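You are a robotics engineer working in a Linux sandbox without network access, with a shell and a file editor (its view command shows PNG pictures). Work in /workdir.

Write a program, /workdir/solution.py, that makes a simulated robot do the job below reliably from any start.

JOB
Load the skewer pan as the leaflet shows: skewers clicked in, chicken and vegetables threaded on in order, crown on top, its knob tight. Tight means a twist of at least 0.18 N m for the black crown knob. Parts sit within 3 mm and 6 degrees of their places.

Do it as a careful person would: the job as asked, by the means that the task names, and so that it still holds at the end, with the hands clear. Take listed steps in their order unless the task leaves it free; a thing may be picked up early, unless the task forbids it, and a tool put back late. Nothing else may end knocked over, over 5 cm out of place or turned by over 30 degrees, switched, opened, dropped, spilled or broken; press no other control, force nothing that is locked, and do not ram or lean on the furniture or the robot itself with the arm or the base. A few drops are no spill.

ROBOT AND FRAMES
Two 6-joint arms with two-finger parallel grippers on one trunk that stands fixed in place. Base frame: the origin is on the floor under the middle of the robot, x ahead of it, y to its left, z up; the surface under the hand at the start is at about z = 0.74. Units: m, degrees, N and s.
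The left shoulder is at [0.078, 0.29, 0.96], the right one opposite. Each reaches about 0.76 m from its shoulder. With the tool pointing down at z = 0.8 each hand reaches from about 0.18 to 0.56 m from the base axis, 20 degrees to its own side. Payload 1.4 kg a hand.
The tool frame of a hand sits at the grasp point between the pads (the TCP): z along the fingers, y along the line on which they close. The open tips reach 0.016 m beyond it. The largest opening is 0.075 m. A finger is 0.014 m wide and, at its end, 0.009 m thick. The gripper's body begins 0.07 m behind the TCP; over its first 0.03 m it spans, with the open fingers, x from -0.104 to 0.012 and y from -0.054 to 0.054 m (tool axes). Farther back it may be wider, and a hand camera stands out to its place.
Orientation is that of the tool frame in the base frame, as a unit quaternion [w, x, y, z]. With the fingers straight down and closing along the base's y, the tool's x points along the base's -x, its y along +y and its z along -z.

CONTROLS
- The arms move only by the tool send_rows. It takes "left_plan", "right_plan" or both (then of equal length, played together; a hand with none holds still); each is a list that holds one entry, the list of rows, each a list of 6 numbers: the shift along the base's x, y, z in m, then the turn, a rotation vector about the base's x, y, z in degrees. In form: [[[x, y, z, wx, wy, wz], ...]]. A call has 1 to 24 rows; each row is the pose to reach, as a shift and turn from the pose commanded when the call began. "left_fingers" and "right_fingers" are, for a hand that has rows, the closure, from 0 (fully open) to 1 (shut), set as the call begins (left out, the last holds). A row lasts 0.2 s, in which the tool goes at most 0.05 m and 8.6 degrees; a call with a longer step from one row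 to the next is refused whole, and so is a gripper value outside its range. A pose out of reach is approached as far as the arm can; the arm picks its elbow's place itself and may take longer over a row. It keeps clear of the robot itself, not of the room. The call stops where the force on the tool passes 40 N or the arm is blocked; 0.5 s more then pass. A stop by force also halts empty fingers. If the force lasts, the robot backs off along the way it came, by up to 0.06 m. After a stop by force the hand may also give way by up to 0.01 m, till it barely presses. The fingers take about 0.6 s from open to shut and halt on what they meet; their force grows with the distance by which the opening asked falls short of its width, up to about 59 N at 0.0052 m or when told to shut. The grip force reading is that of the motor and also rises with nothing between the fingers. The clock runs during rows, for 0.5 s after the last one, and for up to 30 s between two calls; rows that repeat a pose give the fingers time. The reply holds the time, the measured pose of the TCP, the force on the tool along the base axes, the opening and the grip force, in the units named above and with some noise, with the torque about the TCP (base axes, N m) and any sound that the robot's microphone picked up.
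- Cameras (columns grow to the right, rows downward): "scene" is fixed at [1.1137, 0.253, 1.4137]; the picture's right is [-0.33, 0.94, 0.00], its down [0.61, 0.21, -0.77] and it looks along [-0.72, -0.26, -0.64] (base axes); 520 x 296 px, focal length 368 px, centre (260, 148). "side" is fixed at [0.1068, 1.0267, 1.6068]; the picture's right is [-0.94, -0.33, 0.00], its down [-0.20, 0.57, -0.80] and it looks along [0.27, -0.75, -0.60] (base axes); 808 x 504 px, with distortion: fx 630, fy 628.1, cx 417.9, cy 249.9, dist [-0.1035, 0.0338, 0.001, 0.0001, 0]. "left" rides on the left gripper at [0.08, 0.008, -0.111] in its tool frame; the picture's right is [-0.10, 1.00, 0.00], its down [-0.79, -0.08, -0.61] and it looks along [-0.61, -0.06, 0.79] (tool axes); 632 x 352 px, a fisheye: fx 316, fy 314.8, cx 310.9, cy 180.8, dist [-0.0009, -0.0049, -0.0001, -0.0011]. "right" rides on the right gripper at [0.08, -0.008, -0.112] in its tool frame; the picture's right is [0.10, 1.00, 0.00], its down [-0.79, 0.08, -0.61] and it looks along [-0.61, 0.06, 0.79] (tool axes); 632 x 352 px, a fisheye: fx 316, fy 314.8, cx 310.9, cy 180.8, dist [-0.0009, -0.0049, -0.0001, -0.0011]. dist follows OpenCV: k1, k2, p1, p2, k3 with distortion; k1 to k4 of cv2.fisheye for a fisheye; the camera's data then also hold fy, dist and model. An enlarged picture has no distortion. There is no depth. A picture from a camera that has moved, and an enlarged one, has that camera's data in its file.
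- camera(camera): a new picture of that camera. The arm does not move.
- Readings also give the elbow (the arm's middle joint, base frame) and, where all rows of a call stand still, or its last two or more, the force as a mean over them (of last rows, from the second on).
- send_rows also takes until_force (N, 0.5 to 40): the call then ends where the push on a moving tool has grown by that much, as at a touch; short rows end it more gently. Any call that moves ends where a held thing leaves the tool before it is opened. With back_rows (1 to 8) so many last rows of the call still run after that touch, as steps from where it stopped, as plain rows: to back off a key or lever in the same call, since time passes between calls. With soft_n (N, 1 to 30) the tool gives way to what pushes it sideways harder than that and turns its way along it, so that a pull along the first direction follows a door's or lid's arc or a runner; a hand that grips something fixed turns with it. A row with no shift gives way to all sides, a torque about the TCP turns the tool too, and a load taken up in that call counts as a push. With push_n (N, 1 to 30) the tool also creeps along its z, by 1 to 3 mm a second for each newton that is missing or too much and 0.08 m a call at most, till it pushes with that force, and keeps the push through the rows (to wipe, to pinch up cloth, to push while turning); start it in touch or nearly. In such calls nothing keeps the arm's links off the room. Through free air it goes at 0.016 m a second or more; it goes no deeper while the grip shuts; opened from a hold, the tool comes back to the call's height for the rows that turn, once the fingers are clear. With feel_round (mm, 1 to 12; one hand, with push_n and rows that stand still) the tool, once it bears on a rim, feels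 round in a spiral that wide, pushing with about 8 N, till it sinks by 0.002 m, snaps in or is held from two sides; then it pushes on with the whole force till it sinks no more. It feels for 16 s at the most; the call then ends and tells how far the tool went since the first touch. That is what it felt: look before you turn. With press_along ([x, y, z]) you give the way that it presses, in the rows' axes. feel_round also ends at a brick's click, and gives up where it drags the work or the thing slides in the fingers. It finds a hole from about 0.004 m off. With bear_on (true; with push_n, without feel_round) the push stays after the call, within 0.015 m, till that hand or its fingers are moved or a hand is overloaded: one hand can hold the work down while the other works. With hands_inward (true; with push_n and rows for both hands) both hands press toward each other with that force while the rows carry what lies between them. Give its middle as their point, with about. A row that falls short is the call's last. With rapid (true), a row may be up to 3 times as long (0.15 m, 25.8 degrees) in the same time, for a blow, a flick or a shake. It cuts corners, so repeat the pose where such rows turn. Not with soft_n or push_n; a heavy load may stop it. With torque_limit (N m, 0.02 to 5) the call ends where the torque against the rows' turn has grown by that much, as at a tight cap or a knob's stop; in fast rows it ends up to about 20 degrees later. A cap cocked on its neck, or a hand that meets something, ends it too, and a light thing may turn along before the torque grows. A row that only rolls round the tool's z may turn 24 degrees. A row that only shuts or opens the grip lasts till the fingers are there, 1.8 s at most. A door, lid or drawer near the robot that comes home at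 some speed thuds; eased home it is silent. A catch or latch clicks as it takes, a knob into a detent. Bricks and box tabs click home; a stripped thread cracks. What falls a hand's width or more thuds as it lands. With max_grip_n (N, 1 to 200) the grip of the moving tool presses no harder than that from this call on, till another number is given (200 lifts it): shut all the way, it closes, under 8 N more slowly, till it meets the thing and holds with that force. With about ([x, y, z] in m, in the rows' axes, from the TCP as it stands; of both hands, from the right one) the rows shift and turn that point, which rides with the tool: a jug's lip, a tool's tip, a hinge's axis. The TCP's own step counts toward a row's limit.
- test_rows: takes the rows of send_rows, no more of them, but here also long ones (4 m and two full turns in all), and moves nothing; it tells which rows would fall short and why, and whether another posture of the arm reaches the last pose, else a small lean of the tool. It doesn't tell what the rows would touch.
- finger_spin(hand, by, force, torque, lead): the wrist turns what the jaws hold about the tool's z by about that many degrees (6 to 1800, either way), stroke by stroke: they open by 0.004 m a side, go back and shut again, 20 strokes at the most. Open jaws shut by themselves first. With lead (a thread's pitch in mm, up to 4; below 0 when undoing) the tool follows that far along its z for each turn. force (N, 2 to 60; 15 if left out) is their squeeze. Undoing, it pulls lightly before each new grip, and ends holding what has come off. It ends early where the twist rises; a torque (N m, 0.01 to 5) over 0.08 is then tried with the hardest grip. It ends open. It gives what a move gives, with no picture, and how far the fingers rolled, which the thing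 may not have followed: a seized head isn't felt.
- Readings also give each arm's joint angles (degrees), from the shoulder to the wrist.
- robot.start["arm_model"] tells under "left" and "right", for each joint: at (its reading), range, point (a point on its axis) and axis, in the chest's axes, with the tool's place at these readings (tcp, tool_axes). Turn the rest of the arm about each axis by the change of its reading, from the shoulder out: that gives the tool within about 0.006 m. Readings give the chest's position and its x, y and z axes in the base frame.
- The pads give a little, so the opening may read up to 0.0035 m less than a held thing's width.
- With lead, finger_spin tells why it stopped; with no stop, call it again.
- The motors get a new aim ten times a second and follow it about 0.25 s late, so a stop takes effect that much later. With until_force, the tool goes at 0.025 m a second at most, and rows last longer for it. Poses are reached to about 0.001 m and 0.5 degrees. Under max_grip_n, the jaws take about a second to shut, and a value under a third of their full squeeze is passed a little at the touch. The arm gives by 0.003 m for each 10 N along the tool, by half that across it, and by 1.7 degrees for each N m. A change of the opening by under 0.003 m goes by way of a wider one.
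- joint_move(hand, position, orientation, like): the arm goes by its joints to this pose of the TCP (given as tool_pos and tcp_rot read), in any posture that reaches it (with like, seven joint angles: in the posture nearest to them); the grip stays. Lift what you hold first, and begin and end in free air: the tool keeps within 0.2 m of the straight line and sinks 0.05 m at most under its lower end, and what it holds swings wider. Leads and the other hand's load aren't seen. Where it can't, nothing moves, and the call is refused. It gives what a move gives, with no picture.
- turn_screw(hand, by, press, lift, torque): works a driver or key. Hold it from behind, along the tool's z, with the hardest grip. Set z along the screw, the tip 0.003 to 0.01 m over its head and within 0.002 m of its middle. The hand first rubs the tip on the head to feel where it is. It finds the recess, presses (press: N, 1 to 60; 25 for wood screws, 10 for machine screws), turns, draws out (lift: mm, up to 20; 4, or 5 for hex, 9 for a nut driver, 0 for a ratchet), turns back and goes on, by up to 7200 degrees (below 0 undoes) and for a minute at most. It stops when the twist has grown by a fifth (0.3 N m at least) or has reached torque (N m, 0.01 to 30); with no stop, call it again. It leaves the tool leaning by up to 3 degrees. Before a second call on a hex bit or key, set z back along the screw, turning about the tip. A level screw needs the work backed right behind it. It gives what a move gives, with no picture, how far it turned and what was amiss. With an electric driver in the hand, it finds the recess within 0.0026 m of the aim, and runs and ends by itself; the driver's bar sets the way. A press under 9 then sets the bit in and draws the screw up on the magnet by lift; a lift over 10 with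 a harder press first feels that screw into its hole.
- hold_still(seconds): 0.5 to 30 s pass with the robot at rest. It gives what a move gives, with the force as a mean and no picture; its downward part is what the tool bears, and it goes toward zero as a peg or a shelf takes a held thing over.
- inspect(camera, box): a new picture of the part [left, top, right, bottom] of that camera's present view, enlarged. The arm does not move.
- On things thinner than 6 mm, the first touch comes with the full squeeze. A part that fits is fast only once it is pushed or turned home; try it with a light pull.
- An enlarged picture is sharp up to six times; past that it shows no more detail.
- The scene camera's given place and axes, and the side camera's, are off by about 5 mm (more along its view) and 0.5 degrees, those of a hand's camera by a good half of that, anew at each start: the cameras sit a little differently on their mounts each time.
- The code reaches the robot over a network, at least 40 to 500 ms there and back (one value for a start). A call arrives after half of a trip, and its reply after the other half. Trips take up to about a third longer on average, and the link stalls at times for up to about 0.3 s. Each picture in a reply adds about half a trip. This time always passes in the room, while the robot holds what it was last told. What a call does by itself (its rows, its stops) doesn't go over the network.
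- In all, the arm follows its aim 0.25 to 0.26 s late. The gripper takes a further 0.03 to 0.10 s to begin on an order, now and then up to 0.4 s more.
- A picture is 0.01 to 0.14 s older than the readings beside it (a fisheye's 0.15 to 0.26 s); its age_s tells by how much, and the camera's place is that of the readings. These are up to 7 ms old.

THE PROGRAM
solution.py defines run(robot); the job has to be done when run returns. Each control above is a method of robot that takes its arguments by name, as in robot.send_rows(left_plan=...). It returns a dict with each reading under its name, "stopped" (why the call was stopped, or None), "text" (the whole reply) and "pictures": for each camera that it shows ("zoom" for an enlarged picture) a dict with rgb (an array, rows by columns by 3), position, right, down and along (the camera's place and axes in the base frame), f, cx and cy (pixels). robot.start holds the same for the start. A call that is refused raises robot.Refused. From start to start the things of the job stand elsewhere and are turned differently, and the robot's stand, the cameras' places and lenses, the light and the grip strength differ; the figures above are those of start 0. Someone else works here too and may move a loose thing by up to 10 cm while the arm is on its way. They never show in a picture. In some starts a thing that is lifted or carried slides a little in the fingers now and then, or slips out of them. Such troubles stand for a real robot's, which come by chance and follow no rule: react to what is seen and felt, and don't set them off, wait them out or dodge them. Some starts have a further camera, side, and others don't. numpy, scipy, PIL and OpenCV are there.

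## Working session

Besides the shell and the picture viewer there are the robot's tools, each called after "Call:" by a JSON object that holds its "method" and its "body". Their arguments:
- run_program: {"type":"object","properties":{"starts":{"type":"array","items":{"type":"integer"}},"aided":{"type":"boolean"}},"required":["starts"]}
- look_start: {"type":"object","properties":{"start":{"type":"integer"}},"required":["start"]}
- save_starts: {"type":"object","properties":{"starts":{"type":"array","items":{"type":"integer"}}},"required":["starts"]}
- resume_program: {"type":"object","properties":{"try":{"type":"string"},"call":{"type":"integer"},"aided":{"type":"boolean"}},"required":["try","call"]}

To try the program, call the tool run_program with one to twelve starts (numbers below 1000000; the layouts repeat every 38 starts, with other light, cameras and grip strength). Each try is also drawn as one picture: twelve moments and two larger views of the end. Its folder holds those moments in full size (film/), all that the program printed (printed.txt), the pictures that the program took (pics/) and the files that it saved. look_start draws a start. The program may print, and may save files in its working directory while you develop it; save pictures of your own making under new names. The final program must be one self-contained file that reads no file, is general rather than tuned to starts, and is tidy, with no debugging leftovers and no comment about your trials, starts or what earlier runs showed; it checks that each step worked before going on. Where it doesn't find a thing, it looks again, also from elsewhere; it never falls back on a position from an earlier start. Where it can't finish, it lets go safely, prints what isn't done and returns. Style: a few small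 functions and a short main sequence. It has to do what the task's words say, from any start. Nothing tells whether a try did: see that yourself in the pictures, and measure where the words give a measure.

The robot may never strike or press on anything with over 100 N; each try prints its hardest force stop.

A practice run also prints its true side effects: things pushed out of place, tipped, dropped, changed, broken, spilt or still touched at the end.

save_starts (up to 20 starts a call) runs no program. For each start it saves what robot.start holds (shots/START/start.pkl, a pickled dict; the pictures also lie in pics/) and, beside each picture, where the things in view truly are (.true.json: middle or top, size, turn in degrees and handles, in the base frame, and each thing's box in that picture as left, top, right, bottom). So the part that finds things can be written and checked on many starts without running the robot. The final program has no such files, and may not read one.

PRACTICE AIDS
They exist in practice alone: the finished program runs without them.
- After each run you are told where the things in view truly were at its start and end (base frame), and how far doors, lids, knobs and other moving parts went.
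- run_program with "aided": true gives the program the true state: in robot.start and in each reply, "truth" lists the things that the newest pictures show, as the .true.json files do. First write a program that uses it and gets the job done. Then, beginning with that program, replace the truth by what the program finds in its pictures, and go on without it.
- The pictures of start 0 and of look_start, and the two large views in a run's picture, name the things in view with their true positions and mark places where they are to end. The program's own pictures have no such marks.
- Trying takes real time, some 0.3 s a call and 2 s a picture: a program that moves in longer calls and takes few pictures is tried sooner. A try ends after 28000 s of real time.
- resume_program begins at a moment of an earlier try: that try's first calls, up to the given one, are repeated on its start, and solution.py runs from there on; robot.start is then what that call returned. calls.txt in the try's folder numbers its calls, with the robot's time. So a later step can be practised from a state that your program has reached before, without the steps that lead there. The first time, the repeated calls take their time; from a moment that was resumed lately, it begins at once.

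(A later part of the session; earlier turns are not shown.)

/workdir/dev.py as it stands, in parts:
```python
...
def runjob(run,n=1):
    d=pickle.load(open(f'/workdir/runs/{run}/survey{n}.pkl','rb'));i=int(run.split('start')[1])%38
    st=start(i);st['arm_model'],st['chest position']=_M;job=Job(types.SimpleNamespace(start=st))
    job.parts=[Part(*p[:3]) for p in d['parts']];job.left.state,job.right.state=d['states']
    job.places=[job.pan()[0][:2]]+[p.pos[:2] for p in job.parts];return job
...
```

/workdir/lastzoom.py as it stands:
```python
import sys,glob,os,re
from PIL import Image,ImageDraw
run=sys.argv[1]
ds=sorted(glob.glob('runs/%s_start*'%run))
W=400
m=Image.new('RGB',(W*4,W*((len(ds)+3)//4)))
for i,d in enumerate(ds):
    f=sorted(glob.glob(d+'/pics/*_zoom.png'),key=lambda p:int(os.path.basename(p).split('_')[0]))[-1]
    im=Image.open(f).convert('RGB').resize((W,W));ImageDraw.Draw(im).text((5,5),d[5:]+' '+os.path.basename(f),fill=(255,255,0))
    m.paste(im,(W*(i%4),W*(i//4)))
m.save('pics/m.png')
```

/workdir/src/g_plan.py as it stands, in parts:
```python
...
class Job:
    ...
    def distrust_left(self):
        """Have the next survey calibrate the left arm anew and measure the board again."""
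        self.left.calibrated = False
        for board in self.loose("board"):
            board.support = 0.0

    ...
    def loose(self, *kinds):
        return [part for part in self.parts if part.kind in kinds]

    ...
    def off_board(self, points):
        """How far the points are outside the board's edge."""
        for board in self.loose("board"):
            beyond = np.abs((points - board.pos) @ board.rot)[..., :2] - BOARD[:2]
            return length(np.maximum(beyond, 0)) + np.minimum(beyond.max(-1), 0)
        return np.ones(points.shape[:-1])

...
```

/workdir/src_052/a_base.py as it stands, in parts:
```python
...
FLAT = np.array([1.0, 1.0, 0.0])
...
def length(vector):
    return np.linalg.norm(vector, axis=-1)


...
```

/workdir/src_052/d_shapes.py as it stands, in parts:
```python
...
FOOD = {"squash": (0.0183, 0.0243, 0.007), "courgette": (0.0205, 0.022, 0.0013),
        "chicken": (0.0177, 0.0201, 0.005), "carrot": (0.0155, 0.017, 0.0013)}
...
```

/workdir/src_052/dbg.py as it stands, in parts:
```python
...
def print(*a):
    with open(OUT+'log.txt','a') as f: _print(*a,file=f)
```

```bash
cd /workdir; cat > tsl.py <<'E'
from dev import *
import dev,builtins;P=builtins.print
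old={**vars(dev)};exec(open('src_052/g_plan.py').read().split('def best_slide')[1].split('\n\n\n')[0].join(['def best_slide','']),old)
for run in sys.argv[1:]:
    job=runjob(run)
    for part in job.loose(*FOOD):
        far=min(length((part.pos-a.base)*FLAT) for a in (job.left,job.right));ob=job.off_board(part.pos)
        if ob>0 and (far>.6 or ob<.04 or part.pos[0]<.24):
            res=[]
            for f in old['best_slide'],best_slide:
                r,level,arm,leg=f(job,part)
                if level is None: res.append('none');continue
                Q=leg(level)[0];s=Q[2][0]-Q[1][0];res.append('%s %.1f [%d %d] off%d'%(arm.side,r*1000,s[0]*1000,s[1]*1000,job.off_board(part.pos+s)*1000))
            P(run,part.kind,np.round(part.pos[:2],3),'off%d'%(ob*1000),res,flush=True)
job.distrust_left();P(job.left.calibrated,[b.support for b in job.loose('board')])
E
(timeout 60 python tsl.py 052_start177 051_start211 > a.log 2>&1 & timeout 60 python tsl.py 051_start210 051_start214 051_start206 > b.log 2>&1; wait); cat a.log b.log
```

```text
052_start177 squash [0.39 0.04] off37 ['none', 'none']
052_start177 carrot [0.69 0.06] off52 ['left 14.7 [-30 51] off21', 'left 5.6 [-77 -20] off32']
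052_start177 courgette [0.76 0.30] off116 ['left 8.2 [-89 0] off26', 'left 8.2 [-89 0] off26']
052_start177 chicken [0.71 0.38] off68 ['left 13.9 [-43 -25] off23', 'left 13.9 [-43 -25] off23']
052_start177 carrot [0.38 0.30] off35 ['none', 'none']
051_start211 carrot [0.37 0.02] off34 ['none', 'none']
051_start211 squash [0.73 0.06] off96 ['left 14.9 [-69 0] off26', 'left 14.9 [-67 18] off29']
051_start211 courgette [0.72 0.33] off86 ['left 14.9 [-59 0] off29', 'left 14.9 [-59 0] off29']
051_start211 squash [0.70 0.14] off62 ['left 14.1 [-35 60] off27', 'left 14.1 [-35 60] off27']
051_start211 chicken [0.37 0.18] off35 ['none', 'none']
051_start211 chicken [0.37 0.28] off32 ['none', 'none']
False [0.0]
051_start210 carrot [ 0.20 -0.06] off73 ['right 10.1 [43 24] off48', 'right 10.1 [43 24] off48']
051_start210 courgette [ 0.32 -0.01] off27 ['none', 'none']
051_start210 chicken [0.23 0.37] off57 ['left 14.7 [19 0] off57', 'left 14.7 [19 0] off57']
051_start210 carrot [0.38 0.32] off5 ['none', 'left 14.9 [12 48] off53']
051_start210 chicken [0.18 0.26] off30 ['none', 'none']
051_start214 carrot [ 0.18 -0.07] off39 ['right 0.7 [57 15] off19', 'right 0.7 [57 15] off19']
051_start214 chicken [0.21 0.31] off49 ['left 14.8 [34 -20] off30', 'left 14.8 [38 -10] off39']
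051_start214 chicken [0.16 0.13] off45 ['none', 'none']
051_start206 courgette [0.51 0.22] off24 ['none', 'none']
051_start206 chicken [0.37 0.35] off38 ['none', 'none']
051_start206 chicken [0.24 0.36] off53 ['none', 'none']
051_start206 carrot [0.22 0.15] off33 ['left 13.7 [14 14] off19', 'none']
False [0.0]
```

```bash
cd /workdir; python final.py; cp solution.py final_053.py; rm -rf src_053; cp -r src src_053; diff final_049.py solution.py; grep -n -E "trace|truth|open\(" solution.py | head; wc -l solution.py
```

```text
unused attr heard
unused attr heard
unused attr heard
2009 lines
916c916
< SLIDING = [(0, (0, -10, -20, -25, -30)), (90, (45, 50, 55, 60, 65)), (-90, (45, 50, 55, 60, 65))]
---
> SLIDING = [(0, (0, -10, -20, -25, -30)), (90, (55, 50, 60, 45, 65)), (-90, (55, 50, 60, 45, 65))]
933a934,939
>     def distrust_left(self):
>         """Have the next survey calibrate the left arm anew and measure the board again."""
>         self.left.calibrated = False
>         for board in self.loose("board"):
>             board.support = 0.0
> 
964a971,975
>     def has_failed(self, part, rot):
>         """Whether a hand has failed at this part in about this attitude."""
>         return any(length((pos - part.pos) * FLAT) < 0.025 and np.trace(axes.T @ rot) > 2.85
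>                    for pos, axes in self.botched)
> 
1055c1066
<         rooms += [0.002 for axes in botched if np.trace(axes.T @ rot) > 2.85]
---
>         rooms += [0.002] * job.has_failed(part, rot)
1062d1072
<     botched = [rot for pos, rot in job.botched if length((pos - part.pos) * FLAT) < 0.025]
1102c1112,1113
<         return poses, min(clearance(job, *pose, 0.0, columns) for pose in poses[1:])
---
>         rooms = [clearance(job, *pose, 0.0, columns) for pose in poses[1:]]
>         return poses, min(rooms) * (0.5 if job.has_failed(part, rot) else 1)
1183c1194,1195
<         return np.maximum(far, 0) + np.maximum(near, 0) - 0.5 * np.minimum(room_at(points, columns), 0.06)
---
>         room = np.minimum(room_at(points, columns), job.off_board(points) + 0.02)
>         return np.maximum(far, 0) + np.maximum(near, 0) - 0.5 * np.minimum(room, 0.06)
1254a1267,1275
> def overhead(arm, height):
>     """Joint angles high above the hand's present place; with a joint at its end, the hand is set straight."""
>     pos, rot = arm.pose()
>     try:
>         return raised(arm, pos, rot, height)
>     except Trouble:
>         return raised(arm, pos, attitude(bearing(pos - arm.base), 0), height)
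> 
> 
1261c1282
<     arm.swing(raised(arm, *arm.pose(), height), raised(arm, pos, rot, height), end)
---
>     arm.swing(overhead(arm, height), raised(arm, pos, rot, height), end)
1454c1475,1478
<     """Leave the work, as far towards that height as the arm reaches."""
---
>     """Leave the work, as far towards that height as the arm reaches; places on the way may be out of reach."""
>     def posture(lift):
>         return arm.solve(pos + way_out(rot) * lift, rot, margin=0.0, bend=min(arm.links()[2] - 3, 38))
> 
1457,1458c1481,1483
<         if arm.solve(pos + way_out(rot) * lift, rot, margin=0.0, bend=min(arm.links()[2] - 3, 38)) is not None:
<             return arm.go(pos + way_out(rot) * lift, rot, step=0.025)
---
>         if posture(lift) is not None:
>             path = [posture(step) for step in np.linspace(0, lift, int(lift / 0.025) + 2)[1:]]
>             return arm.follow(eased([arm.links()] + [q for q in path if q is not None]))
1501a1527
>     job.botched.append((part.pos, leg(level)[0][0][1]))
1511a1538
>     job.botched.pop()
1553c1580
<         arm.swing(raised(arm, *arm.pose(), 1.0), raised(arm, pos, attitude(side * heading, lean), 1.05))
---
>         arm.swing(overhead(arm, 1.0), raised(arm, pos, attitude(side * heading, lean), 1.05))
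1567c1594
<             arm.swing(raised(arm, *arm.pose(), 0.99), q)
---
>             arm.swing(overhead(arm, 0.99), q)
1604a1632
>         arm.state, arm.cov = np.zeros(18), arm.first_cov.copy()
1975a2004,2005
>         if setbacks[len(steps_left(job))] % 2 == 0:
>             job.distrust_left()
973:        return any(length((pos - part.pos) * FLAT) < 0.025 and np.trace(axes.T @ rot) > 2.85
2009 solution.py
```

Call:
{"method": "run_program", "body": {"starts": [244,245,253,248,249,252,246,247,250,251,254,255]}}

```text
start 244: the program ran to its end; ended at 1709 s after 997 calls; force stops 0; side effects: none; picture: runs/053_start244/film.png
truly, at the start (base frame, m): skewer pan middle [0.503, -0.204, 0.821], turned -77.0 degrees; squash round middle [0.273, -0.035, 0.751], turned -61.0 degrees; chicken chunk middle [0.239, 0.37, 0.751], turned -80.0 degrees; courgette round middle [0.631, 0.199, 0.751], turned 17.0 degrees; carrot round middle [0.307, 0.366, 0.751], turned -41.0 degrees; courgette round middle [0.513, 0.218, 0.751], turned 57.0 degrees; chicken chunk middle [0.376, 0.353, 0.751], turned 116.0 degrees; courgette round middle [0.287, 0.271, 0.761], turned -49.0 degrees; squash round middle [0.399, 0.267, 0.761], turned 142.0 degrees; carrot round middle [0.461, 0.137, 0.761], turned -88.0 degrees; chicken chunk middle [0.468, 0.289, 0.761], turned -167.0 degrees; carrot round middle [0.222, 0.155, 0.751], turned 50.0 degrees; squash round middle [0.478, 0.028, 0.761], turned -71.0 degrees; three-armed crown middle [0.275, -0.346, 0.749], turned -93.0 degrees; steel skewer middle [0.247, -0.108, 0.823], turned -85.0 degrees; steel skewer middle [0.251, -0.153, 0.823], turned -85.0 degrees
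truly, at the end (base frame, m): skewer pan middle [0.503, -0.204, 0.821], turned -77.0 degrees; squash round middle [0.452, -0.126, 0.828], turned -46.0 degrees; chicken chunk middle [0.555, -0.156, 0.85], turned 175.0 degrees; courgette round middle [0.452, -0.126, 0.806], turned -60.0 degrees; carrot round middle [0.476, -0.231, 0.828], turned -102.0 degrees; courgette round middle [0.556, -0.156, 0.828], turned -20.0 degrees; chicken chunk middle [0.478, -0.231, 0.806], turned 144.0 degrees; courgette round middle [0.477, -0.23, 0.784], turned -60.0 degrees; squash round middle [0.476, -0.231, 0.85], turned 99.0 degrees; carrot round middle [0.555, -0.157, 0.806], turned -103.0 degrees; chicken chunk middle [0.453, -0.126, 0.784], turned 145.0 degrees; carrot round middle [0.452, -0.126, 0.85], turned 35.0 degrees; squash round middle [0.555, -0.157, 0.784], turned -86.0 degrees; three-armed crown middle [0.484, -0.161, 0.884], turned 43.0 degrees; steel skewer middle [0.555, -0.157, 0.823], turned -147.0 degrees; steel skewer middle [0.452, -0.126, 0.823], turned -116.0 degrees
Setback: the courgette is not where it was
The pan is loaded.

start 245: the program ran to its end; ended at 1506 s after 900 calls; force stops 0; side effects: none; picture: runs/053_start245/film.png
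truly, at the start (base frame, m): skewer pan middle [0.574, -0.285, 0.821], turned -89.0 degrees; squash round middle [0.481, 0.102, 0.761], turned 63.0 degrees; chicken chunk middle [0.337, 0.251, 0.751], turned 134.0 degrees; courgette round middle [0.515, -0.019, 0.761], turned -38.0 degrees; carrot round middle [0.652, -0.06, 0.751], turned -33.0 degrees; courgette round middle [0.386, -0.141, 0.751], turned 121.0 degrees; chicken chunk middle [0.636, 0.018, 0.751], turned -17.0 degrees; courgette round middle [0.406, 0.041, 0.761], turned -7.0 degrees; squash round middle [0.317, 0.009, 0.751], turned -41.0 degrees; carrot round middle [0.649, 0.124, 0.751], turned -30.0 degrees; chicken chunk middle [0.425, 0.24, 0.751], turned 81.0 degrees; carrot round middle [0.451, -0.034, 0.761], turned 171.0 degrees; squash round middle [0.526, 0.266, 0.751], turned 37.0 degrees; three-armed crown middle [0.401, -0.421, 0.749], turned -88.0 degrees; steel skewer middle [0.425, -0.216, 0.823], turned -93.0 degrees; steel skewer middle [0.422, -0.261, 0.823], turned -93.0 degrees
truly, at the end (base frame, m): skewer pan middle [0.559, -0.28, 0.821], turned -70.0 degrees; squash round middle [0.606, -0.227, 0.784], turned 18.0 degrees; chicken chunk middle [0.5, -0.209, 0.784], turned 76.0 degrees; courgette round middle [0.499, -0.209, 0.806], turned -99.0 degrees; carrot round middle [0.537, -0.31, 0.828], turned -49.0 degrees; courgette round middle [0.538, -0.31, 0.784], turned 91.0 degrees; chicken chunk middle [0.537, -0.309, 0.806], turned -12.0 degrees; courgette round middle [0.607, -0.227, 0.828], turned -52.0 degrees; squash round middle [0.499, -0.209, 0.828], turned -99.0 degrees; carrot round middle [0.499, -0.209, 0.85], turned -105.0 degrees; chicken chunk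 middle [0.605, -0.227, 0.85], turned -23.0 degrees; carrot round middle [0.606, -0.227, 0.806], turned 141.0 degrees; squash round middle [0.537, -0.309, 0.85], turned 38.0 degrees; three-armed crown middle [0.561, -0.244, 0.884], turned -70.0 degrees; steel skewer middle [0.537, -0.31, 0.823], turned -169.0 degrees; steel skewer middle [0.5, -0.209, 0.823], turned -48.0 degrees
The pan is loaded.

start 253: the program ran to its end; ended at 2321 s after 1252 calls; force stops 0; side effects: none; picture: runs/053_start253/film.png
truly, at the start (base frame, m): skewer pan middle [0.63, -0.162, 0.821], turned -87.0 degrees; squash round middle [0.388, 0.042, 0.751], turned 77.0 degrees; chicken chunk middle [0.459, 0.362, 0.761], turned 139.0 degrees; courgette round middle [0.591, 0.316, 0.761], turned -132.0 degrees; carrot round middle [0.553, 0.199, 0.761], turned 123.0 degrees; courgette round middle [0.578, 0.017, 0.751], turned -90.0 degrees; chicken chunk middle [0.709, 0.378, 0.751], turned 94.0 degrees; courgette round middle [0.76, 0.3, 0.751], turned 172.0 degrees; squash round middle [0.466, 0.085, 0.761], turned -103.0 degrees; carrot round middle [0.698, 0.06, 0.751], turned -26.0 degrees; chicken chunk middle [0.504, 0.291, 0.761], turned -7.0 degrees; carrot round middle [0.371, 0.292, 0.751], turned -127.0 degrees; squash round middle [0.621, 0.174, 0.761], turned 16.0 degrees; three-armed crown middle [0.448, -0.291, 0.749], turned 85.0 degrees; steel skewer middle [0.42, -0.055, 0.823], turned -97.0 degrees; steel skewer middle [0.415, -0.1, 0.823], turned -97.0 degrees
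truly, at the end (base frame, m): skewer pan middle [0.555, -0.178, 0.821], turned -95.0 degrees; squash round middle [0.531, -0.089, 0.828], turned 2.0 degrees; chicken chunk middle [0.523, -0.196, 0.806], turned 69.0 degrees; courgette round middle [0.532, -0.088, 0.806], turned 131.0 degrees; carrot round middle [0.523, -0.196, 0.828], turned 63.0 degrees; courgette round middle [0.523, -0.196, 0.784], turned -118.0 degrees; chicken chunk middle [0.62, -0.15, 0.85], turned 66.0 degrees; courgette round middle [0.621, -0.15, 0.828], turned 126.0 degrees; squash round middle [0.619, -0.15, 0.784], turned -131.0 degrees; carrot round middle [0.531, -0.088, 0.85], turned -94.0 degrees; chicken chunk middle [0.531, -0.089, 0.784], turned -104.0 degrees; carrot round middle [0.62, -0.15, 0.806], turned -172.0 degrees; squash round middle [0.522, -0.196, 0.85], turned -29.0 degrees; three-armed crown middle [0.549, -0.158, 0.884], turned 145.0 degrees; steel skewer middle [0.523, -0.196, 0.823], turned -141.0 degrees; steel skewer middle [0.532, -0.089, 0.823], turned -156.0 degrees
Setback: the squash is not where it was
Setback: the carrot is not where it was
Setback: the carrot is not where it was
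The pan is loaded.

start 248: the program ran to its end; ended at 1623 s after 1010 calls; force stops 0; side effects: none; picture: runs/053_start248/film.png
truly, at the start (base frame, m): skewer pan middle [0.413, -0.183, 0.821], turned -90.0 degrees; squash round middle [0.328, 0.062, 0.761], turned -108.0 degrees; chicken chunk middle [0.223, 0.375, 0.751], turned 93.0 degrees; courgette round middle [0.228, 0.126, 0.761], turned -118.0 degrees; carrot round middle [0.57, 0.378, 0.751], turned 81.0 degrees; courgette round middle [0.312, -0.012, 0.751], turned -3.0 degrees; chicken chunk middle [0.173, 0.255, 0.751], turned -84.0 degrees; courgette round middle [0.498, 0.05, 0.751], turned 80.0 degrees; squash round middle [0.322, 0.222, 0.761], turned 17.0 degrees; carrot round middle [0.194, -0.061, 0.751], turned -75.0 degrees; chicken chunk middle [0.248, 0.308, 0.761], turned 28.0 degrees; carrot round middle [0.377, 0.324, 0.757], turned 9.0 degrees; squash round middle [0.523, 0.285, 0.751], turned 19.0 degrees; three-armed crown middle [0.214, -0.327, 0.749], turned 173.0 degrees; steel skewer middle [0.225, -0.12, 0.823], turned -93.0 degrees; steel skewer middle [0.223, -0.165, 0.823], turned -93.0 degrees
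truly, at the end (base frame, m): skewer pan middle [0.413, -0.183, 0.821], turned -90.0 degrees; squash round middle [0.475, -0.15, 0.784], turned -148.0 degrees; chicken chunk middle [0.383, -0.203, 0.806], turned 20.0 degrees; courgette round middle [0.475, -0.15, 0.828], turned -148.0 degrees; carrot round middle [0.474, -0.15, 0.806], turned -10.0 degrees; courgette round middle [0.382, -0.096, 0.806], turned -3.0 degrees; chicken chunk middle [0.475, -0.149, 0.85], turned -159.0 degrees; courgette round middle [0.382, -0.203, 0.784], turned 56.0 degrees; squash round middle [0.382, -0.096, 0.828], turned -59.0 degrees; carrot round middle [0.381, -0.096, 0.85], turned -101.0 degrees; chicken chunk middle [0.382, -0.095, 0.784], turned -72.0 degrees; carrot round middle [0.382, -0.204, 0.828], turned -100.0 degrees; squash round middle [0.382, -0.203, 0.85], turned -28.0 degrees; three-armed crown middle [0.428, -0.15, 0.884], turned -91.0 degrees; steel skewer middle [0.475, -0.15, 0.823], turned 180.0 degrees; steel skewer middle [0.382, -0.096, 0.823], turned 176.0 degrees
Setback: the carrot is not where it was
The pan is loaded.

start 249: the program ran to its end; ended at 2016 s after 1126 calls; force stops 0; side effects: none; picture: runs/053_start249/film.png
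truly, at the start (base frame, m): skewer pan middle [0.645, -0.19, 0.821], turned -88.0 degrees; squash round middle [0.735, 0.054, 0.751], turned 11.0 degrees; chicken chunk middle [0.377, 0.285, 0.751], turned -67.0 degrees; courgette round middle [0.727, 0.329, 0.751], turned 177.0 degrees; carrot round middle [0.372, 0.017, 0.751], turned -33.0 degrees; courgette round middle [0.558, 0.227, 0.761], turned 19.0 degrees; chicken chunk middle [0.373, 0.18, 0.751], turned 166.0 degrees; courgette round middle [0.441, -0.043, 0.751], turned -114.0 degrees; squash round middle [0.563, 0.301, 0.761], turned 26.0 degrees; carrot round middle [0.56, 0.064, 0.761], turned 45.0 degrees; chicken chunk middle [0.433, 0.354, 0.751], turned -31.0 degrees; carrot round middle [0.549, 0.125, 0.761], turned 171.0 degrees; squash round middle [0.704, 0.133, 0.751], turned 50.0 degrees; three-armed crown middle [0.445, -0.355, 0.749], turned 159.0 degrees; steel skewer middle [0.466, -0.108, 0.823], turned -86.0 degrees; steel skewer middle [0.469, -0.153, 0.823], turned -86.0 degrees
truly, at the end (base frame, m): skewer pan middle [0.624, -0.263, 0.821], turned -26.0 degrees; squash round middle [0.628, -0.299, 0.85], turned -81.0 degrees; chicken chunk middle [0.629, -0.3, 0.806], turned -176.0 degrees; courgette round middle [0.622, -0.192, 0.828], turned 139.0 degrees; carrot round middle [0.629, -0.299, 0.828], turned -75.0 degrees; courgette round middle [0.532, -0.252, 0.806], turned 4.0 degrees; chicken chunk middle [0.532, -0.253, 0.784], turned 147.0 degrees; courgette round middle [0.629, -0.3, 0.784], turned -177.0 degrees; squash round middle [0.62, -0.192, 0.784], turned 43.0 degrees; carrot round middle [0.62, -0.193, 0.806], turned -29.0 degrees; chicken chunk middle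 [0.621, -0.192, 0.85], turned -148.0 degrees; carrot round middle [0.531, -0.253, 0.85], turned 125.0 degrees; squash round middle [0.531, -0.253, 0.828], turned -11.0 degrees; three-armed crown middle [0.602, -0.261, 0.884], turned -146.0 degrees; steel skewer middle [0.532, -0.253, 0.823], turned -36.0 degrees; steel skewer middle [0.629, -0.3, 0.823], turned -117.0 degrees
Setback: the fingers do not get round the skewer
The pan is loaded.

start 252: the program ran to its end; ended at 2076 s after 1146 calls; force stops 0; side effects: sk chicken0 on the floor; picture: runs/053_start252/film.png
truly, at the start (base frame, m): skewer pan middle [0.462, -0.258, 0.821], turned -79.0 degrees; squash round middle [0.423, 0.157, 0.761], turned 145.0 degrees; chicken chunk middle [0.154, 0.129, 0.751], turned -54.0 degrees; courgette round middle [0.609, 0.185, 0.751], turned 38.0 degrees; carrot round middle [0.319, 0.143, 0.761], turned -65.0 degrees; courgette round middle [0.528, 0.29, 0.751], turned 30.0 degrees; chicken chunk middle [0.207, 0.314, 0.751], turned 121.0 degrees; courgette round middle [0.517, 0.042, 0.751], turned 54.0 degrees; squash round middle [0.31, 0.223, 0.761], turned 40.0 degrees; carrot round middle [0.367, 0.082, 0.761], turned -48.0 degrees; chicken chunk middle [0.235, 0.168, 0.761], turned 121.0 degrees; carrot round middle [0.179, -0.075, 0.751], turned 14.0 degrees; squash round middle [0.567, -0.056, 0.751], turned 119.0 degrees; three-armed crown middle [0.238, -0.412, 0.749], turned -86.0 degrees; steel skewer middle [0.285, -0.108, 0.823], turned -82.0 degrees; steel skewer middle [0.291, -0.152, 0.823], turned -82.0 degrees
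truly, at the end (base frame, m): skewer pan middle [0.462, -0.258, 0.821], turned -79.0 degrees; squash round middle [0.417, 0.169, 0.761], turned 141.0 degrees; chicken chunk middle [0.265, 0.29, 0.019], turned -144.0 degrees; courgette round middle [0.516, -0.213, 0.828], turned -6.0 degrees; carrot round middle [0.436, -0.284, 0.828], turned -81.0 degrees; courgette round middle [0.415, -0.178, 0.806], turned -90.0 degrees; chicken chunk middle [0.416, -0.178, 0.784], turned 31.0 degrees; courgette round middle [0.435, -0.284, 0.784], turned 53.0 degrees; squash round middle [0.517, -0.214, 0.784], turned -32.0 degrees; carrot round middle [0.517, -0.213, 0.806], turned -63.0 degrees; chicken chunk middle [0.436, -0.284, 0.806], turned 33.0 degrees; carrot round middle [0.179, -0.075, 0.751], turned 14.0 degrees; squash round middle [0.415, -0.178, 0.828], turned 89.0 degrees; three-armed crown middle [0.238, -0.412, 0.749], turned -86.0 degrees; steel skewer middle [0.415, -0.178, 0.823], turned -114.0 degrees; steel skewer middle [0.435, -0.284, 0.823], turned -129.0 degrees
Setback: the fingers have missed the chicken
Setback: no chicken is found within reach
Setback: no chicken is found within reach
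Setback: no chicken is found within reach
Setback: no chicken is found within reach
Setback: no chicken is found within reach
Not done: chicken on skewer 2, squash on skewer 1, carrot on skewer 3, crown, knob, tight

start 246: the program ran to its end; ended at 1724 s after 1022 calls; force stops 0; side effects: none; picture: runs/053_start246/film.png
truly, at the start (base frame, m): skewer pan middle [0.558, -0.188, 0.821], turned -96.0 degrees; squash round middle [0.353, -0.031, 0.751], turned 3.0 degrees; chicken chunk middle [0.605, 0.274, 0.751], turned -128.0 degrees; courgette round middle [0.551, 0.183, 0.757], turned -4.0 degrees; carrot round middle [0.667, 0.038, 0.751], turned 177.0 degrees; courgette round middle [0.259, -0.019, 0.751], turned 130.0 degrees; chicken chunk middle [0.433, 0.243, 0.761], turned -30.0 degrees; courgette round middle [0.423, 0.366, 0.751], turned -159.0 degrees; squash round middle [0.399, 0.047, 0.761], turned 142.0 degrees; carrot round middle [0.359, 0.186, 0.761], turned 61.0 degrees; chicken chunk middle [0.268, 0.354, 0.751], turned -93.0 degrees; carrot round middle [0.513, 0.311, 0.761], turned -19.0 degrees; squash round middle [0.283, 0.239, 0.751], turned 40.0 degrees; three-armed crown middle [0.297, -0.316, 0.749], turned 23.0 degrees; steel skewer middle [0.354, -0.106, 0.823], turned -92.0 degrees; steel skewer middle [0.352, -0.151, 0.823], turned -92.0 degrees
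truly, at the end (base frame, m): skewer pan middle [0.488, -0.17, 0.821], turned -108.0 degrees; squash round middle [0.485, -0.079, 0.828], turned 4.0 degrees; chicken chunk middle [0.484, -0.078, 0.784], turned -139.0 degrees; courgette round middle [0.486, -0.077, 0.806], turned -16.0 degrees; carrot round middle [0.484, -0.078, 0.85], turned -178.0 degrees; courgette round middle [0.452, -0.18, 0.784], turned 84.0 degrees; chicken chunk middle [0.452, -0.18, 0.806], turned -91.0 degrees; courgette round middle [0.558, -0.158, 0.828], turned 84.0 degrees; squash round middle [0.557, -0.157, 0.784], turned 112.0 degrees; carrot round middle [0.557, -0.157, 0.806], turned 36.0 degrees; chicken chunk middle [0.557, -0.157, 0.85], turned 123.0 degrees; carrot round middle [0.452, -0.18, 0.828], turned -63.0 degrees; squash round middle [0.452, -0.181, 0.85], turned -24.0 degrees; three-armed crown middle [0.486, -0.149, 0.884], turned 132.0 degrees; steel skewer middle [0.485, -0.078, 0.823], turned -135.0 degrees; steel skewer middle [0.452, -0.18, 0.823], turned -168.0 degrees
Setback: the carrot is not where it was
The pan is loaded.

start 247: the program ran to its end; ended at 1632 s after 938 calls; force stops 0; side effects: none; picture: runs/053_start247/film.png
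truly, at the start (base frame, m): skewer pan middle [0.543, -0.161, 0.821], turned -74.0 degrees; squash round middle [0.634, 0.207, 0.751], turned -147.0 degrees; chicken chunk middle [0.36, 0.425, 0.751], turned -67.0 degrees; courgette round middle [0.315, 0.16, 0.761], turned 14.0 degrees; carrot round middle [0.399, 0.375, 0.757], turned -168.0 degrees; courgette round middle [0.41, 0.15, 0.761], turned -72.0 degrees; chicken chunk middle [0.301, 0.009, 0.751], turned 173.0 degrees; courgette round middle [0.533, 0.322, 0.761], turned 113.0 degrees; squash round middle [0.611, 0.08, 0.751], turned 171.0 degrees; carrot round middle [0.297, 0.341, 0.757], turned -103.0 degrees; chicken chunk middle [0.48, 0.033, 0.751], turned -87.0 degrees; carrot round middle [0.372, 0.026, 0.751], turned 136.0 degrees; squash round middle [0.486, 0.146, 0.761], turned 126.0 degrees; three-armed crown middle [0.316, -0.282, 0.749], turned 101.0 degrees; steel skewer middle [0.33, -0.055, 0.823], turned -96.0 degrees; steel skewer middle [0.325, -0.1, 0.823], turned -96.0 degrees
truly, at the end (base frame, m): skewer pan middle [0.484, -0.174, 0.821], turned -71.0 degrees; squash round middle [0.426, -0.102, 0.828], turned 127.0 degrees; chicken chunk middle [0.462, -0.203, 0.806], turned -53.0 degrees; courgette round middle [0.427, -0.1, 0.806], turned -67.0 degrees; carrot round middle [0.426, -0.102, 0.85], turned 20.0 degrees; courgette round middle [0.462, -0.203, 0.784], turned -73.0 degrees; chicken chunk middle [0.427, -0.101, 0.784], turned 8.0 degrees; courgette round middle [0.532, -0.122, 0.828], turned 9.0 degrees; squash round middle [0.46, -0.203, 0.85], turned 82.0 degrees; carrot round middle [0.461, -0.202, 0.828], turned 145.0 degrees; chicken chunk middle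 [0.532, -0.122, 0.85], turned -115.0 degrees; carrot round middle [0.532, -0.122, 0.806], turned 121.0 degrees; squash round middle [0.531, -0.122, 0.784], turned 37.0 degrees; three-armed crown middle [0.47, -0.157, 0.884], turned 169.0 degrees; steel skewer middle [0.532, -0.122, 0.823], turned -127.0 degrees; steel skewer middle [0.427, -0.101, 0.823], turned -113.0 degrees
The pan is loaded.

start 250: the program ran to its end; ended at 2179 s after 1045 calls; force stops 0; side effects: none; picture: runs/053_start250/film.png
truly, at the start (base frame, m): skewer pan middle [0.562, -0.136, 0.821], turned -93.0 degrees; squash round middle [0.429, 0.203, 0.761], turned 86.0 degrees; chicken chunk middle [0.413, 0.284, 0.761], turned -40.0 degrees; courgette round middle [0.346, -0.005, 0.751], turned -76.0 degrees; carrot round middle [0.595, 0.074, 0.751], turned 41.0 degrees; courgette round middle [0.27, 0.191, 0.751], turned -7.0 degrees; chicken chunk middle [0.662, 0.062, 0.751], turned -41.0 degrees; courgette round middle [0.476, 0.417, 0.751], turned -48.0 degrees; squash round middle [0.418, 0.056, 0.758], turned 4.0 degrees; carrot round middle [0.268, 0.26, 0.751], turned -71.0 degrees; chicken chunk middle [0.297, 0.401, 0.751], turned 155.0 degrees; carrot round middle [0.317, 0.332, 0.761], turned -153.0 degrees; squash round middle [0.59, 0.278, 0.751], turned 2.0 degrees; three-armed crown middle [0.333, -0.286, 0.749], turned -92.0 degrees; steel skewer middle [0.337, -0.071, 0.823], turned -98.0 degrees; steel skewer middle [0.331, -0.115, 0.823], turned -98.0 degrees
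truly, at the end (base frame, m): skewer pan middle [0.496, -0.153, 0.821], turned -83.0 degrees; squash round middle [0.553, -0.113, 0.784], turned 57.0 degrees; chicken chunk middle [0.456, -0.07, 0.784], turned -142.0 degrees; courgette round middle [0.467, -0.177, 0.784], turned -91.0 degrees; carrot round middle [0.553, -0.113, 0.806], turned 27.0 degrees; courgette round middle [0.553, -0.112, 0.828], turned -7.0 degrees; chicken chunk middle [0.554, -0.113, 0.85], turned -56.0 degrees; courgette round middle [0.454, -0.071, 0.806], turned -180.0 degrees; squash round middle [0.467, -0.177, 0.85], turned -15.0 degrees; carrot round middle [0.456, -0.07, 0.85], turned -144.0 degrees; chicken chunk middle [0.468, -0.177, 0.806], turned 36.0 degrees; carrot round middle [0.467, -0.177, 0.828], turned 134.0 degrees; squash round middle [0.454, -0.07, 0.828], turned -11.0 degrees; three-armed crown middle [0.507, -0.118, 0.884], turned -83.0 degrees; steel skewer middle [0.554, -0.113, 0.823], turned -144.0 degrees; steel skewer middle [0.455, -0.07, 0.823], turned -114.0 degrees
Setback: the fingers do not get round the courgette
The pan is loaded.

start 251: the program ran to its end; ended at 2643 s after 1261 calls; force stops 0; side effects: none; picture: runs/053_start251/film.png
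truly, at the start (base frame, m): skewer pan middle [0.513, -0.033, 0.821], turned -90.0 degrees; squash round middle [0.293, 0.506, 0.751], turned -156.0 degrees; chicken chunk middle [0.384, 0.402, 0.761], turned 174.0 degrees; courgette round middle [0.588, 0.258, 0.751], turned 120.0 degrees; carrot round middle [0.422, 0.292, 0.761], turned 146.0 degrees; courgette round middle [0.364, 0.115, 0.751], turned 49.0 degrees; chicken chunk middle [0.631, 0.441, 0.751], turned -26.0 degrees; courgette round middle [0.581, 0.162, 0.751], turned -12.0 degrees; squash round middle [0.512, 0.268, 0.761], turned -78.0 degrees; carrot round middle [0.28, 0.104, 0.751], turned 76.0 degrees; chicken chunk middle [0.56, 0.402, 0.751], turned 90.0 degrees; carrot round middle [0.448, 0.521, 0.751], turned 32.0 degrees; squash round middle [0.292, 0.174, 0.756], turned -175.0 degrees; three-armed crown middle [0.315, -0.192, 0.749], turned 73.0 degrees; steel skewer middle [0.315, 0.037, 0.823], turned -62.0 degrees; steel skewer middle [0.337, -0.002, 0.823], turned -62.0 degrees
truly, at the end (base frame, m): skewer pan middle [0.495, -0.152, 0.821], turned -85.0 degrees; squash round middle [0.458, -0.068, 0.828], turned 175.0 degrees; chicken chunk middle [0.467, -0.175, 0.806], turned 118.0 degrees; courgette round middle [0.554, -0.114, 0.828], turned 133.0 degrees; carrot round middle [0.457, -0.068, 0.85], turned 132.0 degrees; courgette round middle [0.466, -0.174, 0.784], turned 33.0 degrees; chicken chunk middle [0.457, -0.068, 0.784], turned -26.0 degrees; courgette round middle [0.457, -0.068, 0.806], turned 50.0 degrees; squash round middle [0.554, -0.114, 0.784], turned -104.0 degrees; carrot round middle [0.554, -0.113, 0.806], turned 1.0 degrees; chicken chunk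 middle [0.555, -0.113, 0.85], turned 83.0 degrees; carrot round middle [0.466, -0.175, 0.828], turned -42.0 degrees; squash round middle [0.466, -0.175, 0.85], turned -26.0 degrees; three-armed crown middle [0.483, -0.106, 0.884], turned 34.0 degrees; steel skewer middle [0.457, -0.068, 0.823], turned -123.0 degrees; steel skewer middle [0.466, -0.175, 0.823], turned -123.0 degrees
Setback: the pan is not where it was
Setback: the right arm was stopped: stopped in row 9 (right hand): the held thing left the tool; the commanded pose is now the measured one
Setback: the fingers do not get round the knob
The pan is loaded.

start 254: the program ran to its end; ended at 1871 s after 1048 calls; force stops 0; side effects: none; picture: runs/053_start254/film.png
truly, at the start (base frame, m): skewer pan middle [0.539, -0.067, 0.821], turned -87.0 degrees; squash round middle [0.503, 0.146, 0.761], turned -6.0 degrees; chicken chunk middle [0.561, 0.286, 0.751], turned -5.0 degrees; courgette round middle [0.485, 0.284, 0.761], turned -3.0 degrees; carrot round middle [0.555, 0.449, 0.751], turned -41.0 degrees; courgette round middle [0.602, 0.149, 0.751], turned -66.0 degrees; chicken chunk middle [0.29, 0.314, 0.757], turned 53.0 degrees; courgette round middle [0.675, 0.461, 0.751], turned -146.0 degrees; squash round middle [0.306, 0.225, 0.761], turned -32.0 degrees; carrot round middle [0.355, 0.342, 0.761], turned 16.0 degrees; chicken chunk middle [0.393, 0.463, 0.751], turned 88.0 degrees; carrot round middle [0.35, 0.396, 0.761], turned 72.0 degrees; squash round middle [0.613, 0.369, 0.751], turned 135.0 degrees; three-armed crown middle [0.342, -0.235, 0.749], turned -80.0 degrees; steel skewer middle [0.354, -0.01, 0.823], turned -120.0 degrees; steel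 skewer middle [0.332, -0.049, 0.823], turned -120.0 degrees
truly, at the end (base frame, m): skewer pan middle [0.474, -0.111, 0.821], turned -88.0 degrees; squash round middle [0.44, -0.025, 0.828], turned -126.0 degrees; chicken chunk middle [0.445, -0.132, 0.806], turned -50.0 degrees; courgette round middle [0.535, -0.076, 0.828], turned -94.0 degrees; carrot round middle [0.535, -0.076, 0.806], turned -141.0 degrees; courgette round middle [0.443, -0.133, 0.784], turned -111.0 degrees; chicken chunk middle [0.536, -0.075, 0.85], turned 37.0 degrees; courgette round middle [0.441, -0.024, 0.806], turned 65.0 degrees; squash round middle [0.536, -0.075, 0.784], turned -61.0 degrees; carrot round middle [0.441, -0.025, 0.85], turned -57.0 degrees; chicken chunk middle [0.441, -0.025, 0.784], turned -31.0 degrees; carrot round middle [0.444, -0.132, 0.828], turned -48.0 degrees; squash round middle [0.444, -0.132, 0.85], turned 74.0 degrees; three-armed crown middle [0.488, -0.078, 0.884], turned -88.0 degrees; steel skewer middle [0.444, -0.133, 0.823], turned -180.0 degrees; steel skewer middle [0.44, -0.025, 0.823], turned -150.0 degrees
The pan is loaded.

start 255: the program ran to its end; ended at 1796 s after 989 calls; force stops 0; side effects: none; picture: runs/053_start255/film.png
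truly, at the start (base frame, m): skewer pan middle [0.543, -0.174, 0.821], turned -95.0 degrees; squash round middle [0.619, 0.083, 0.751], turned 58.0 degrees; chicken chunk middle [0.276, 0.217, 0.751], turned -10.0 degrees; courgette round middle [0.472, 0.353, 0.751], turned 132.0 degrees; carrot round middle [0.379, 0.04, 0.761], turned 177.0 degrees; courgette round middle [0.349, 0.196, 0.761], turned -119.0 degrees; chicken chunk middle [0.313, 0.097, 0.761], turned -54.0 degrees; courgette round middle [0.611, 0.174, 0.751], turned -48.0 degrees; squash round middle [0.369, -0.012, 0.757], turned -89.0 degrees; carrot round middle [0.3, -0.03, 0.751], turned 89.0 degrees; chicken chunk middle [0.309, 0.362, 0.751], turned 120.0 degrees; carrot round middle [0.463, 0.183, 0.761], turned -123.0 degrees; squash round middle [0.427, 0.114, 0.761], turned -149.0 degrees; three-armed crown middle [0.345, -0.331, 0.749], turned -85.0 degrees; steel skewer middle [0.361, -0.118, 0.823], turned -87.0 degrees; steel skewer middle [0.364, -0.162, 0.823], turned -87.0 degrees
truly, at the end (base frame, m): skewer pan middle [0.508, -0.246, 0.821], turned -94.0 degrees; squash round middle [0.483, -0.157, 0.828], turned 52.0 degrees; chicken chunk middle [0.572, -0.216, 0.85], turned -72.0 degrees; courgette round middle [0.572, -0.216, 0.828], turned 12.0 degrees; carrot round middle [0.573, -0.216, 0.806], turned 116.0 degrees; courgette round middle [0.476, -0.263, 0.784], turned 136.0 degrees; chicken chunk middle [0.483, -0.156, 0.784], turned -175.0 degrees; courgette round middle [0.483, -0.157, 0.806], turned -136.0 degrees; squash round middle [0.476, -0.264, 0.85], turned -44.0 degrees; carrot round middle [0.475, -0.264, 0.828], turned 119.0 degrees; chicken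 chunk middle [0.477, -0.263, 0.806], turned 41.0 degrees; carrot round middle [0.483, -0.156, 0.85], turned -151.0 degrees; squash round middle [0.572, -0.217, 0.784], turned 179.0 degrees; three-armed crown middle [0.525, -0.213, 0.884], turned -94.0 degrees; steel skewer middle [0.483, -0.156, 0.823], turned -131.0 degrees; steel skewer middle [0.476, -0.264, 0.823], turned -148.0 degrees
Setback: the squash is not where it was
The pan is loaded.
```

```bash
cd /workdir; python lastzoom.py 053; cmp solution.py final_053.py && echo same; grep -l -i "force" runs/053_start*/printed.txt; head -5 runs/053_start252/calls.txt; ls runs/053_start252/film
```

```text
same
1 2.0 s send_rows
2 6.5 s send_rows
3 11.9 s send_rows
4 13.5 s send_rows
5 13.8 s camera
00_0s.png
01_53s.png
02_112s.png
03_185s.png
04_295s.png
05_457s.png
06_741s.png
07_916s.png
08_1134s.png
09_1410s.png
10_1735s.png
11_2076s.png
```

View /workdir/pics/m.png

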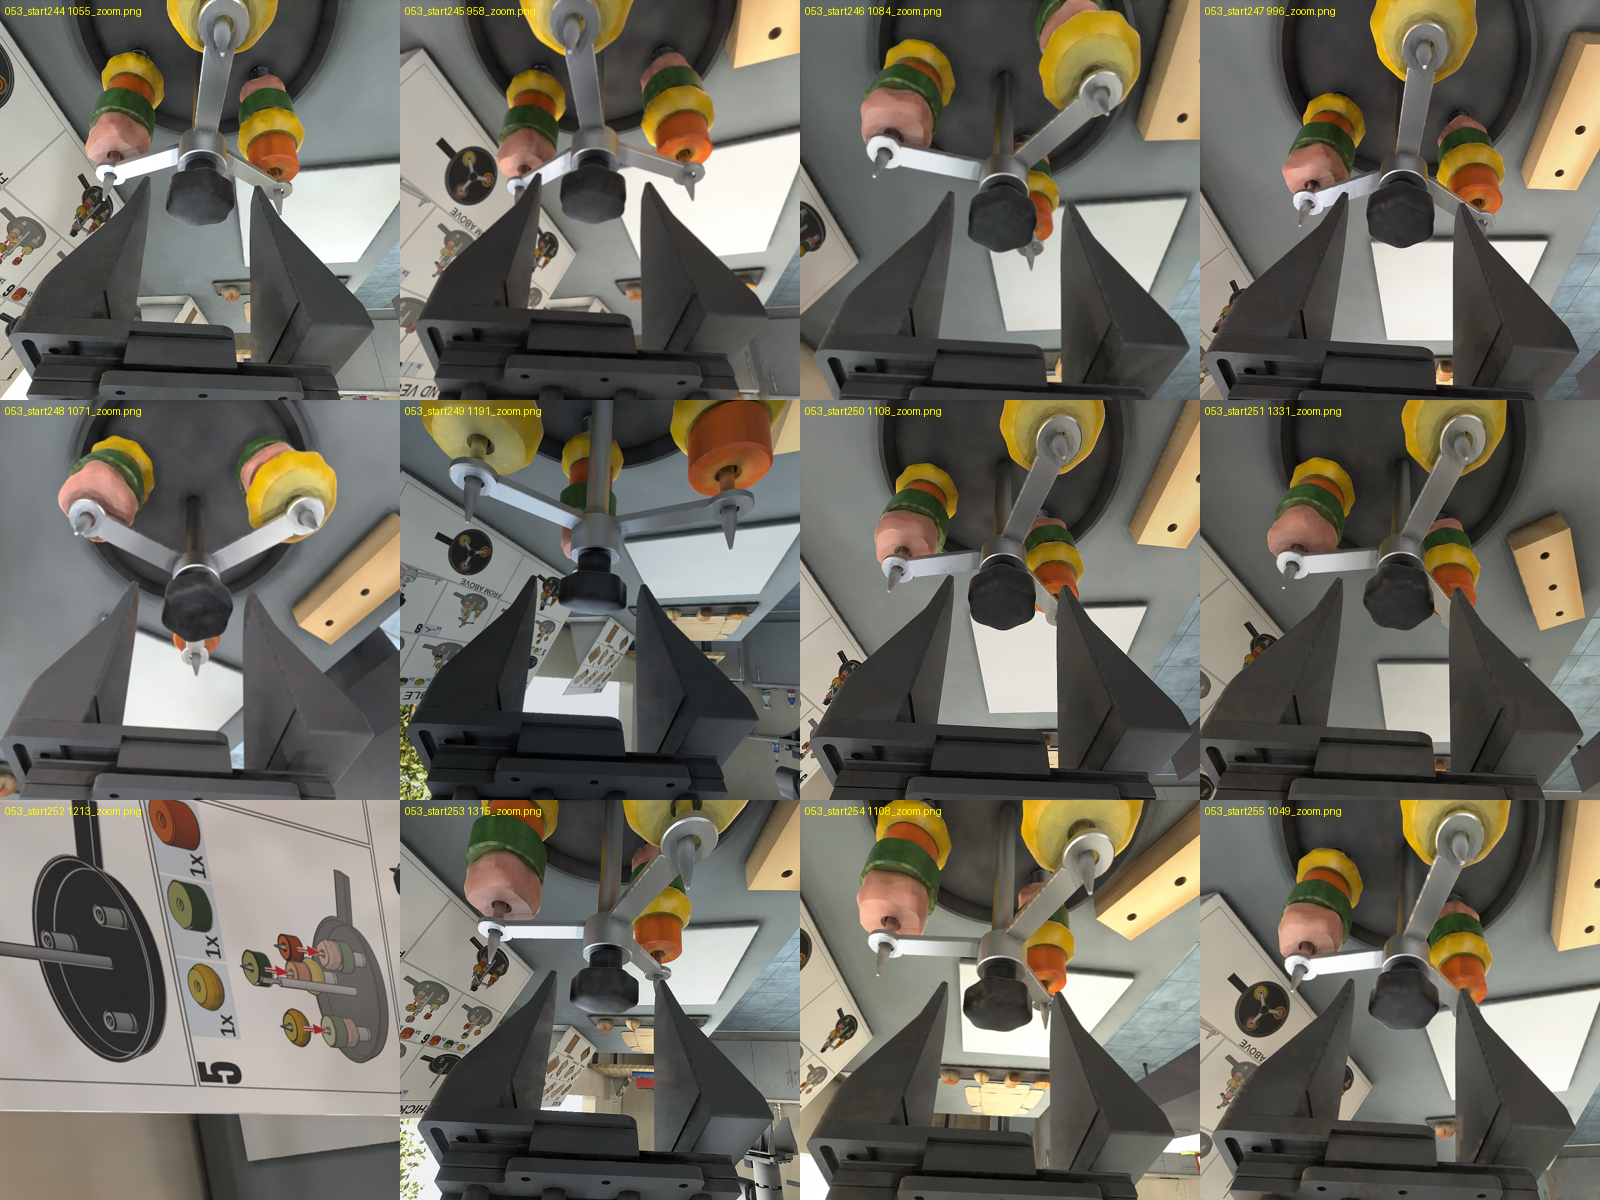

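View /workdir/runs/053_start252/film.png

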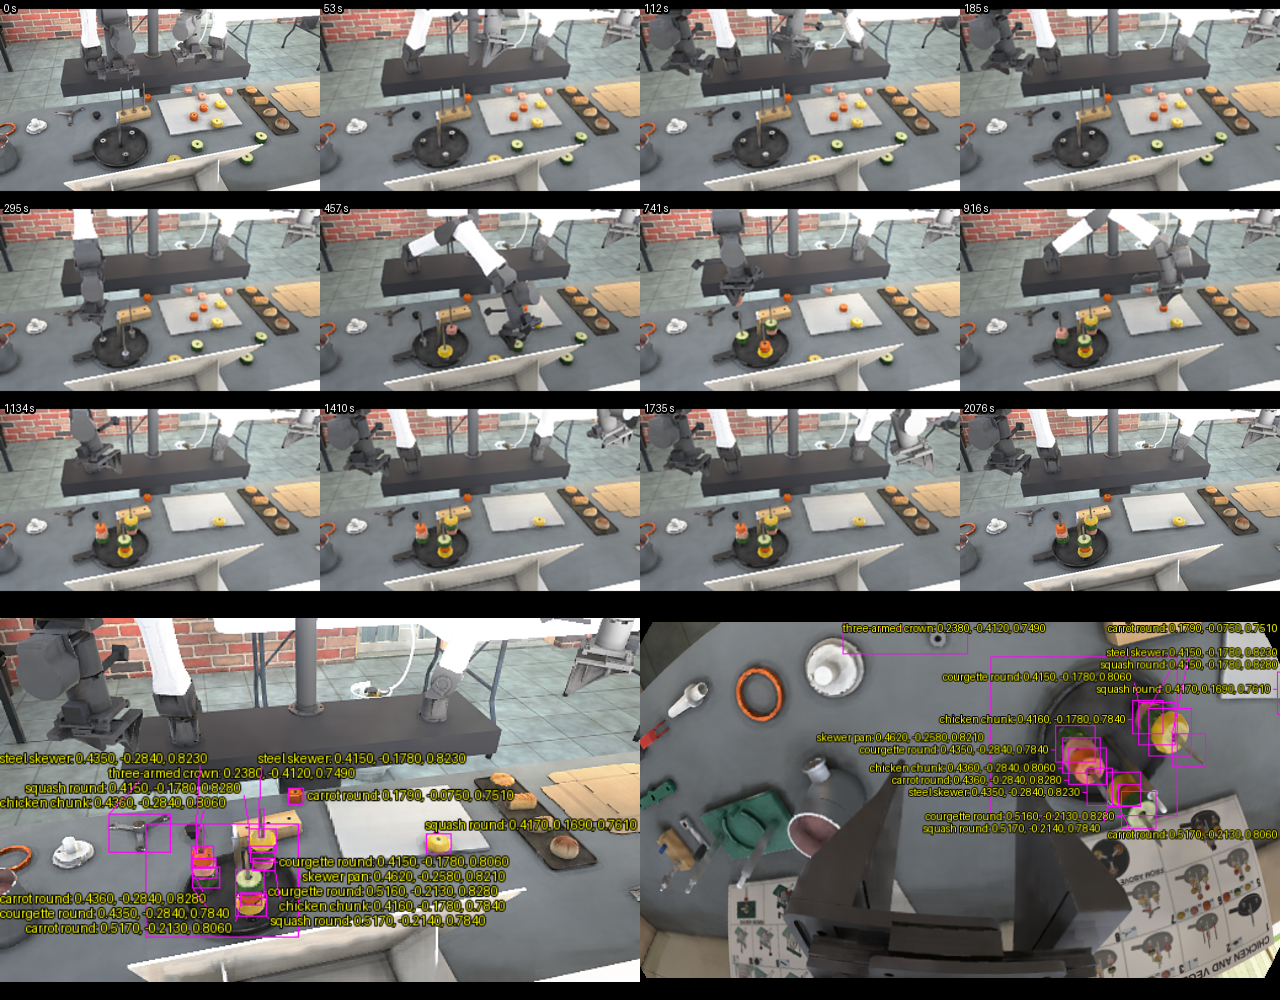

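```bash
cd /workdir; awk '$2>960 && $2<1140 && ($4=="inspect"||$4=="camera")' runs/053_start252/calls.txt | head -40 | tr '\n' ';'; echo; cat lastzoom.py; python - <<'E'
import glob,os,cv2,numpy as np
def shots(run):
    files=[f for f in sorted(glob.glob(f'runs/{run}/pics/*.png'),key=lambda f:int(os.path.basename(f).split('_')[0])) if not os.path.basename(f).startswith('000') and 'scene' not in f and 'side' not in f]
    cs=[(int(l.split()[0]),float(l.split()[1])) for l in open(f'runs/{run}/calls.txt') if l.split()[-1] in ('camera','inspect')]
    print(run,len(files),len(cs));return list(zip(files,cs))
S=[(f,c) for f,c in shots('053_start252') if 990<c[1]<1140][:24]
T=[]
for f,c in S:
    im=cv2.resize(cv2.imread(f),(260,260));cv2.putText(im,'%d %.0fs'%c,(4,16),0,.5,(0,255,255),1);T.append(im)
while len(T)%6:T.append(0*T[0])
cv2.imwrite('pics/m252.png',np.vstack([np.hstack(T[i:i+6]) for i in range(0,len(T),6)]))
E
```

```text
512 970.0 s inspect;515 975.1 s inspect;517 977.6 s inspect;519 979.6 s inspect;525 994.1 s camera;527 1000.6 s camera;529 1006.4 s camera;531 1010.5 s camera;533 1016.1 s camera;534 1017.3 s inspect;535 1017.9 s inspect;536 1018.5 s inspect;537 1019.1 s inspect;538 1019.8 s inspect;539 1020.4 s inspect;540 1021.9 s inspect;541 1023.0 s inspect;542 1023.8 s inspect;544 1027.6 s camera;545 1028.7 s inspect;546 1029.5 s inspect;547 1030.3 s inspect;548 1031.2 s inspect;549 1031.8 s inspect;550 1032.7 s inspect;551 1034.3 s inspect;553 1037.9 s camera;554 1039.2 s inspect;555 1039.9 s inspect;557 1043.6 s camera;558 1044.3 s inspect;559 1045.0 s inspect;560 1046.5 s inspect;561 1047.2 s inspect;564 1056.5 s camera;565 1057.2 s inspect;566 1057.8 s inspect;567 1058.4 s inspect;568 1059.3 s inspect;569 1060.2 s inspect;
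import sys,glob,os,re
from PIL import Image,ImageDraw
run=sys.argv[1]
ds=sorted(glob.glob('runs/%s_start*'%run))
W=400
m=Image.new('RGB',(W*4,W*((len(ds)+3)//4)))
for i,d in enumerate(ds):
    f=sorted(glob.glob(d+'/pics/*_zoom.png'),key=lambda p:int(os.path.basename(p).split('_')[0]))[-1]
    im=Image.open(f).convert('RGB').resize((W,W));ImageDraw.Draw(im).text((5,5),d[5:]+' '+os.path.basename(f),fill=(255,255,0))
    m.paste(im,(W*(i%4),W*(i//4)))
m.save('pics/m.png')
053_start252 651 651
```

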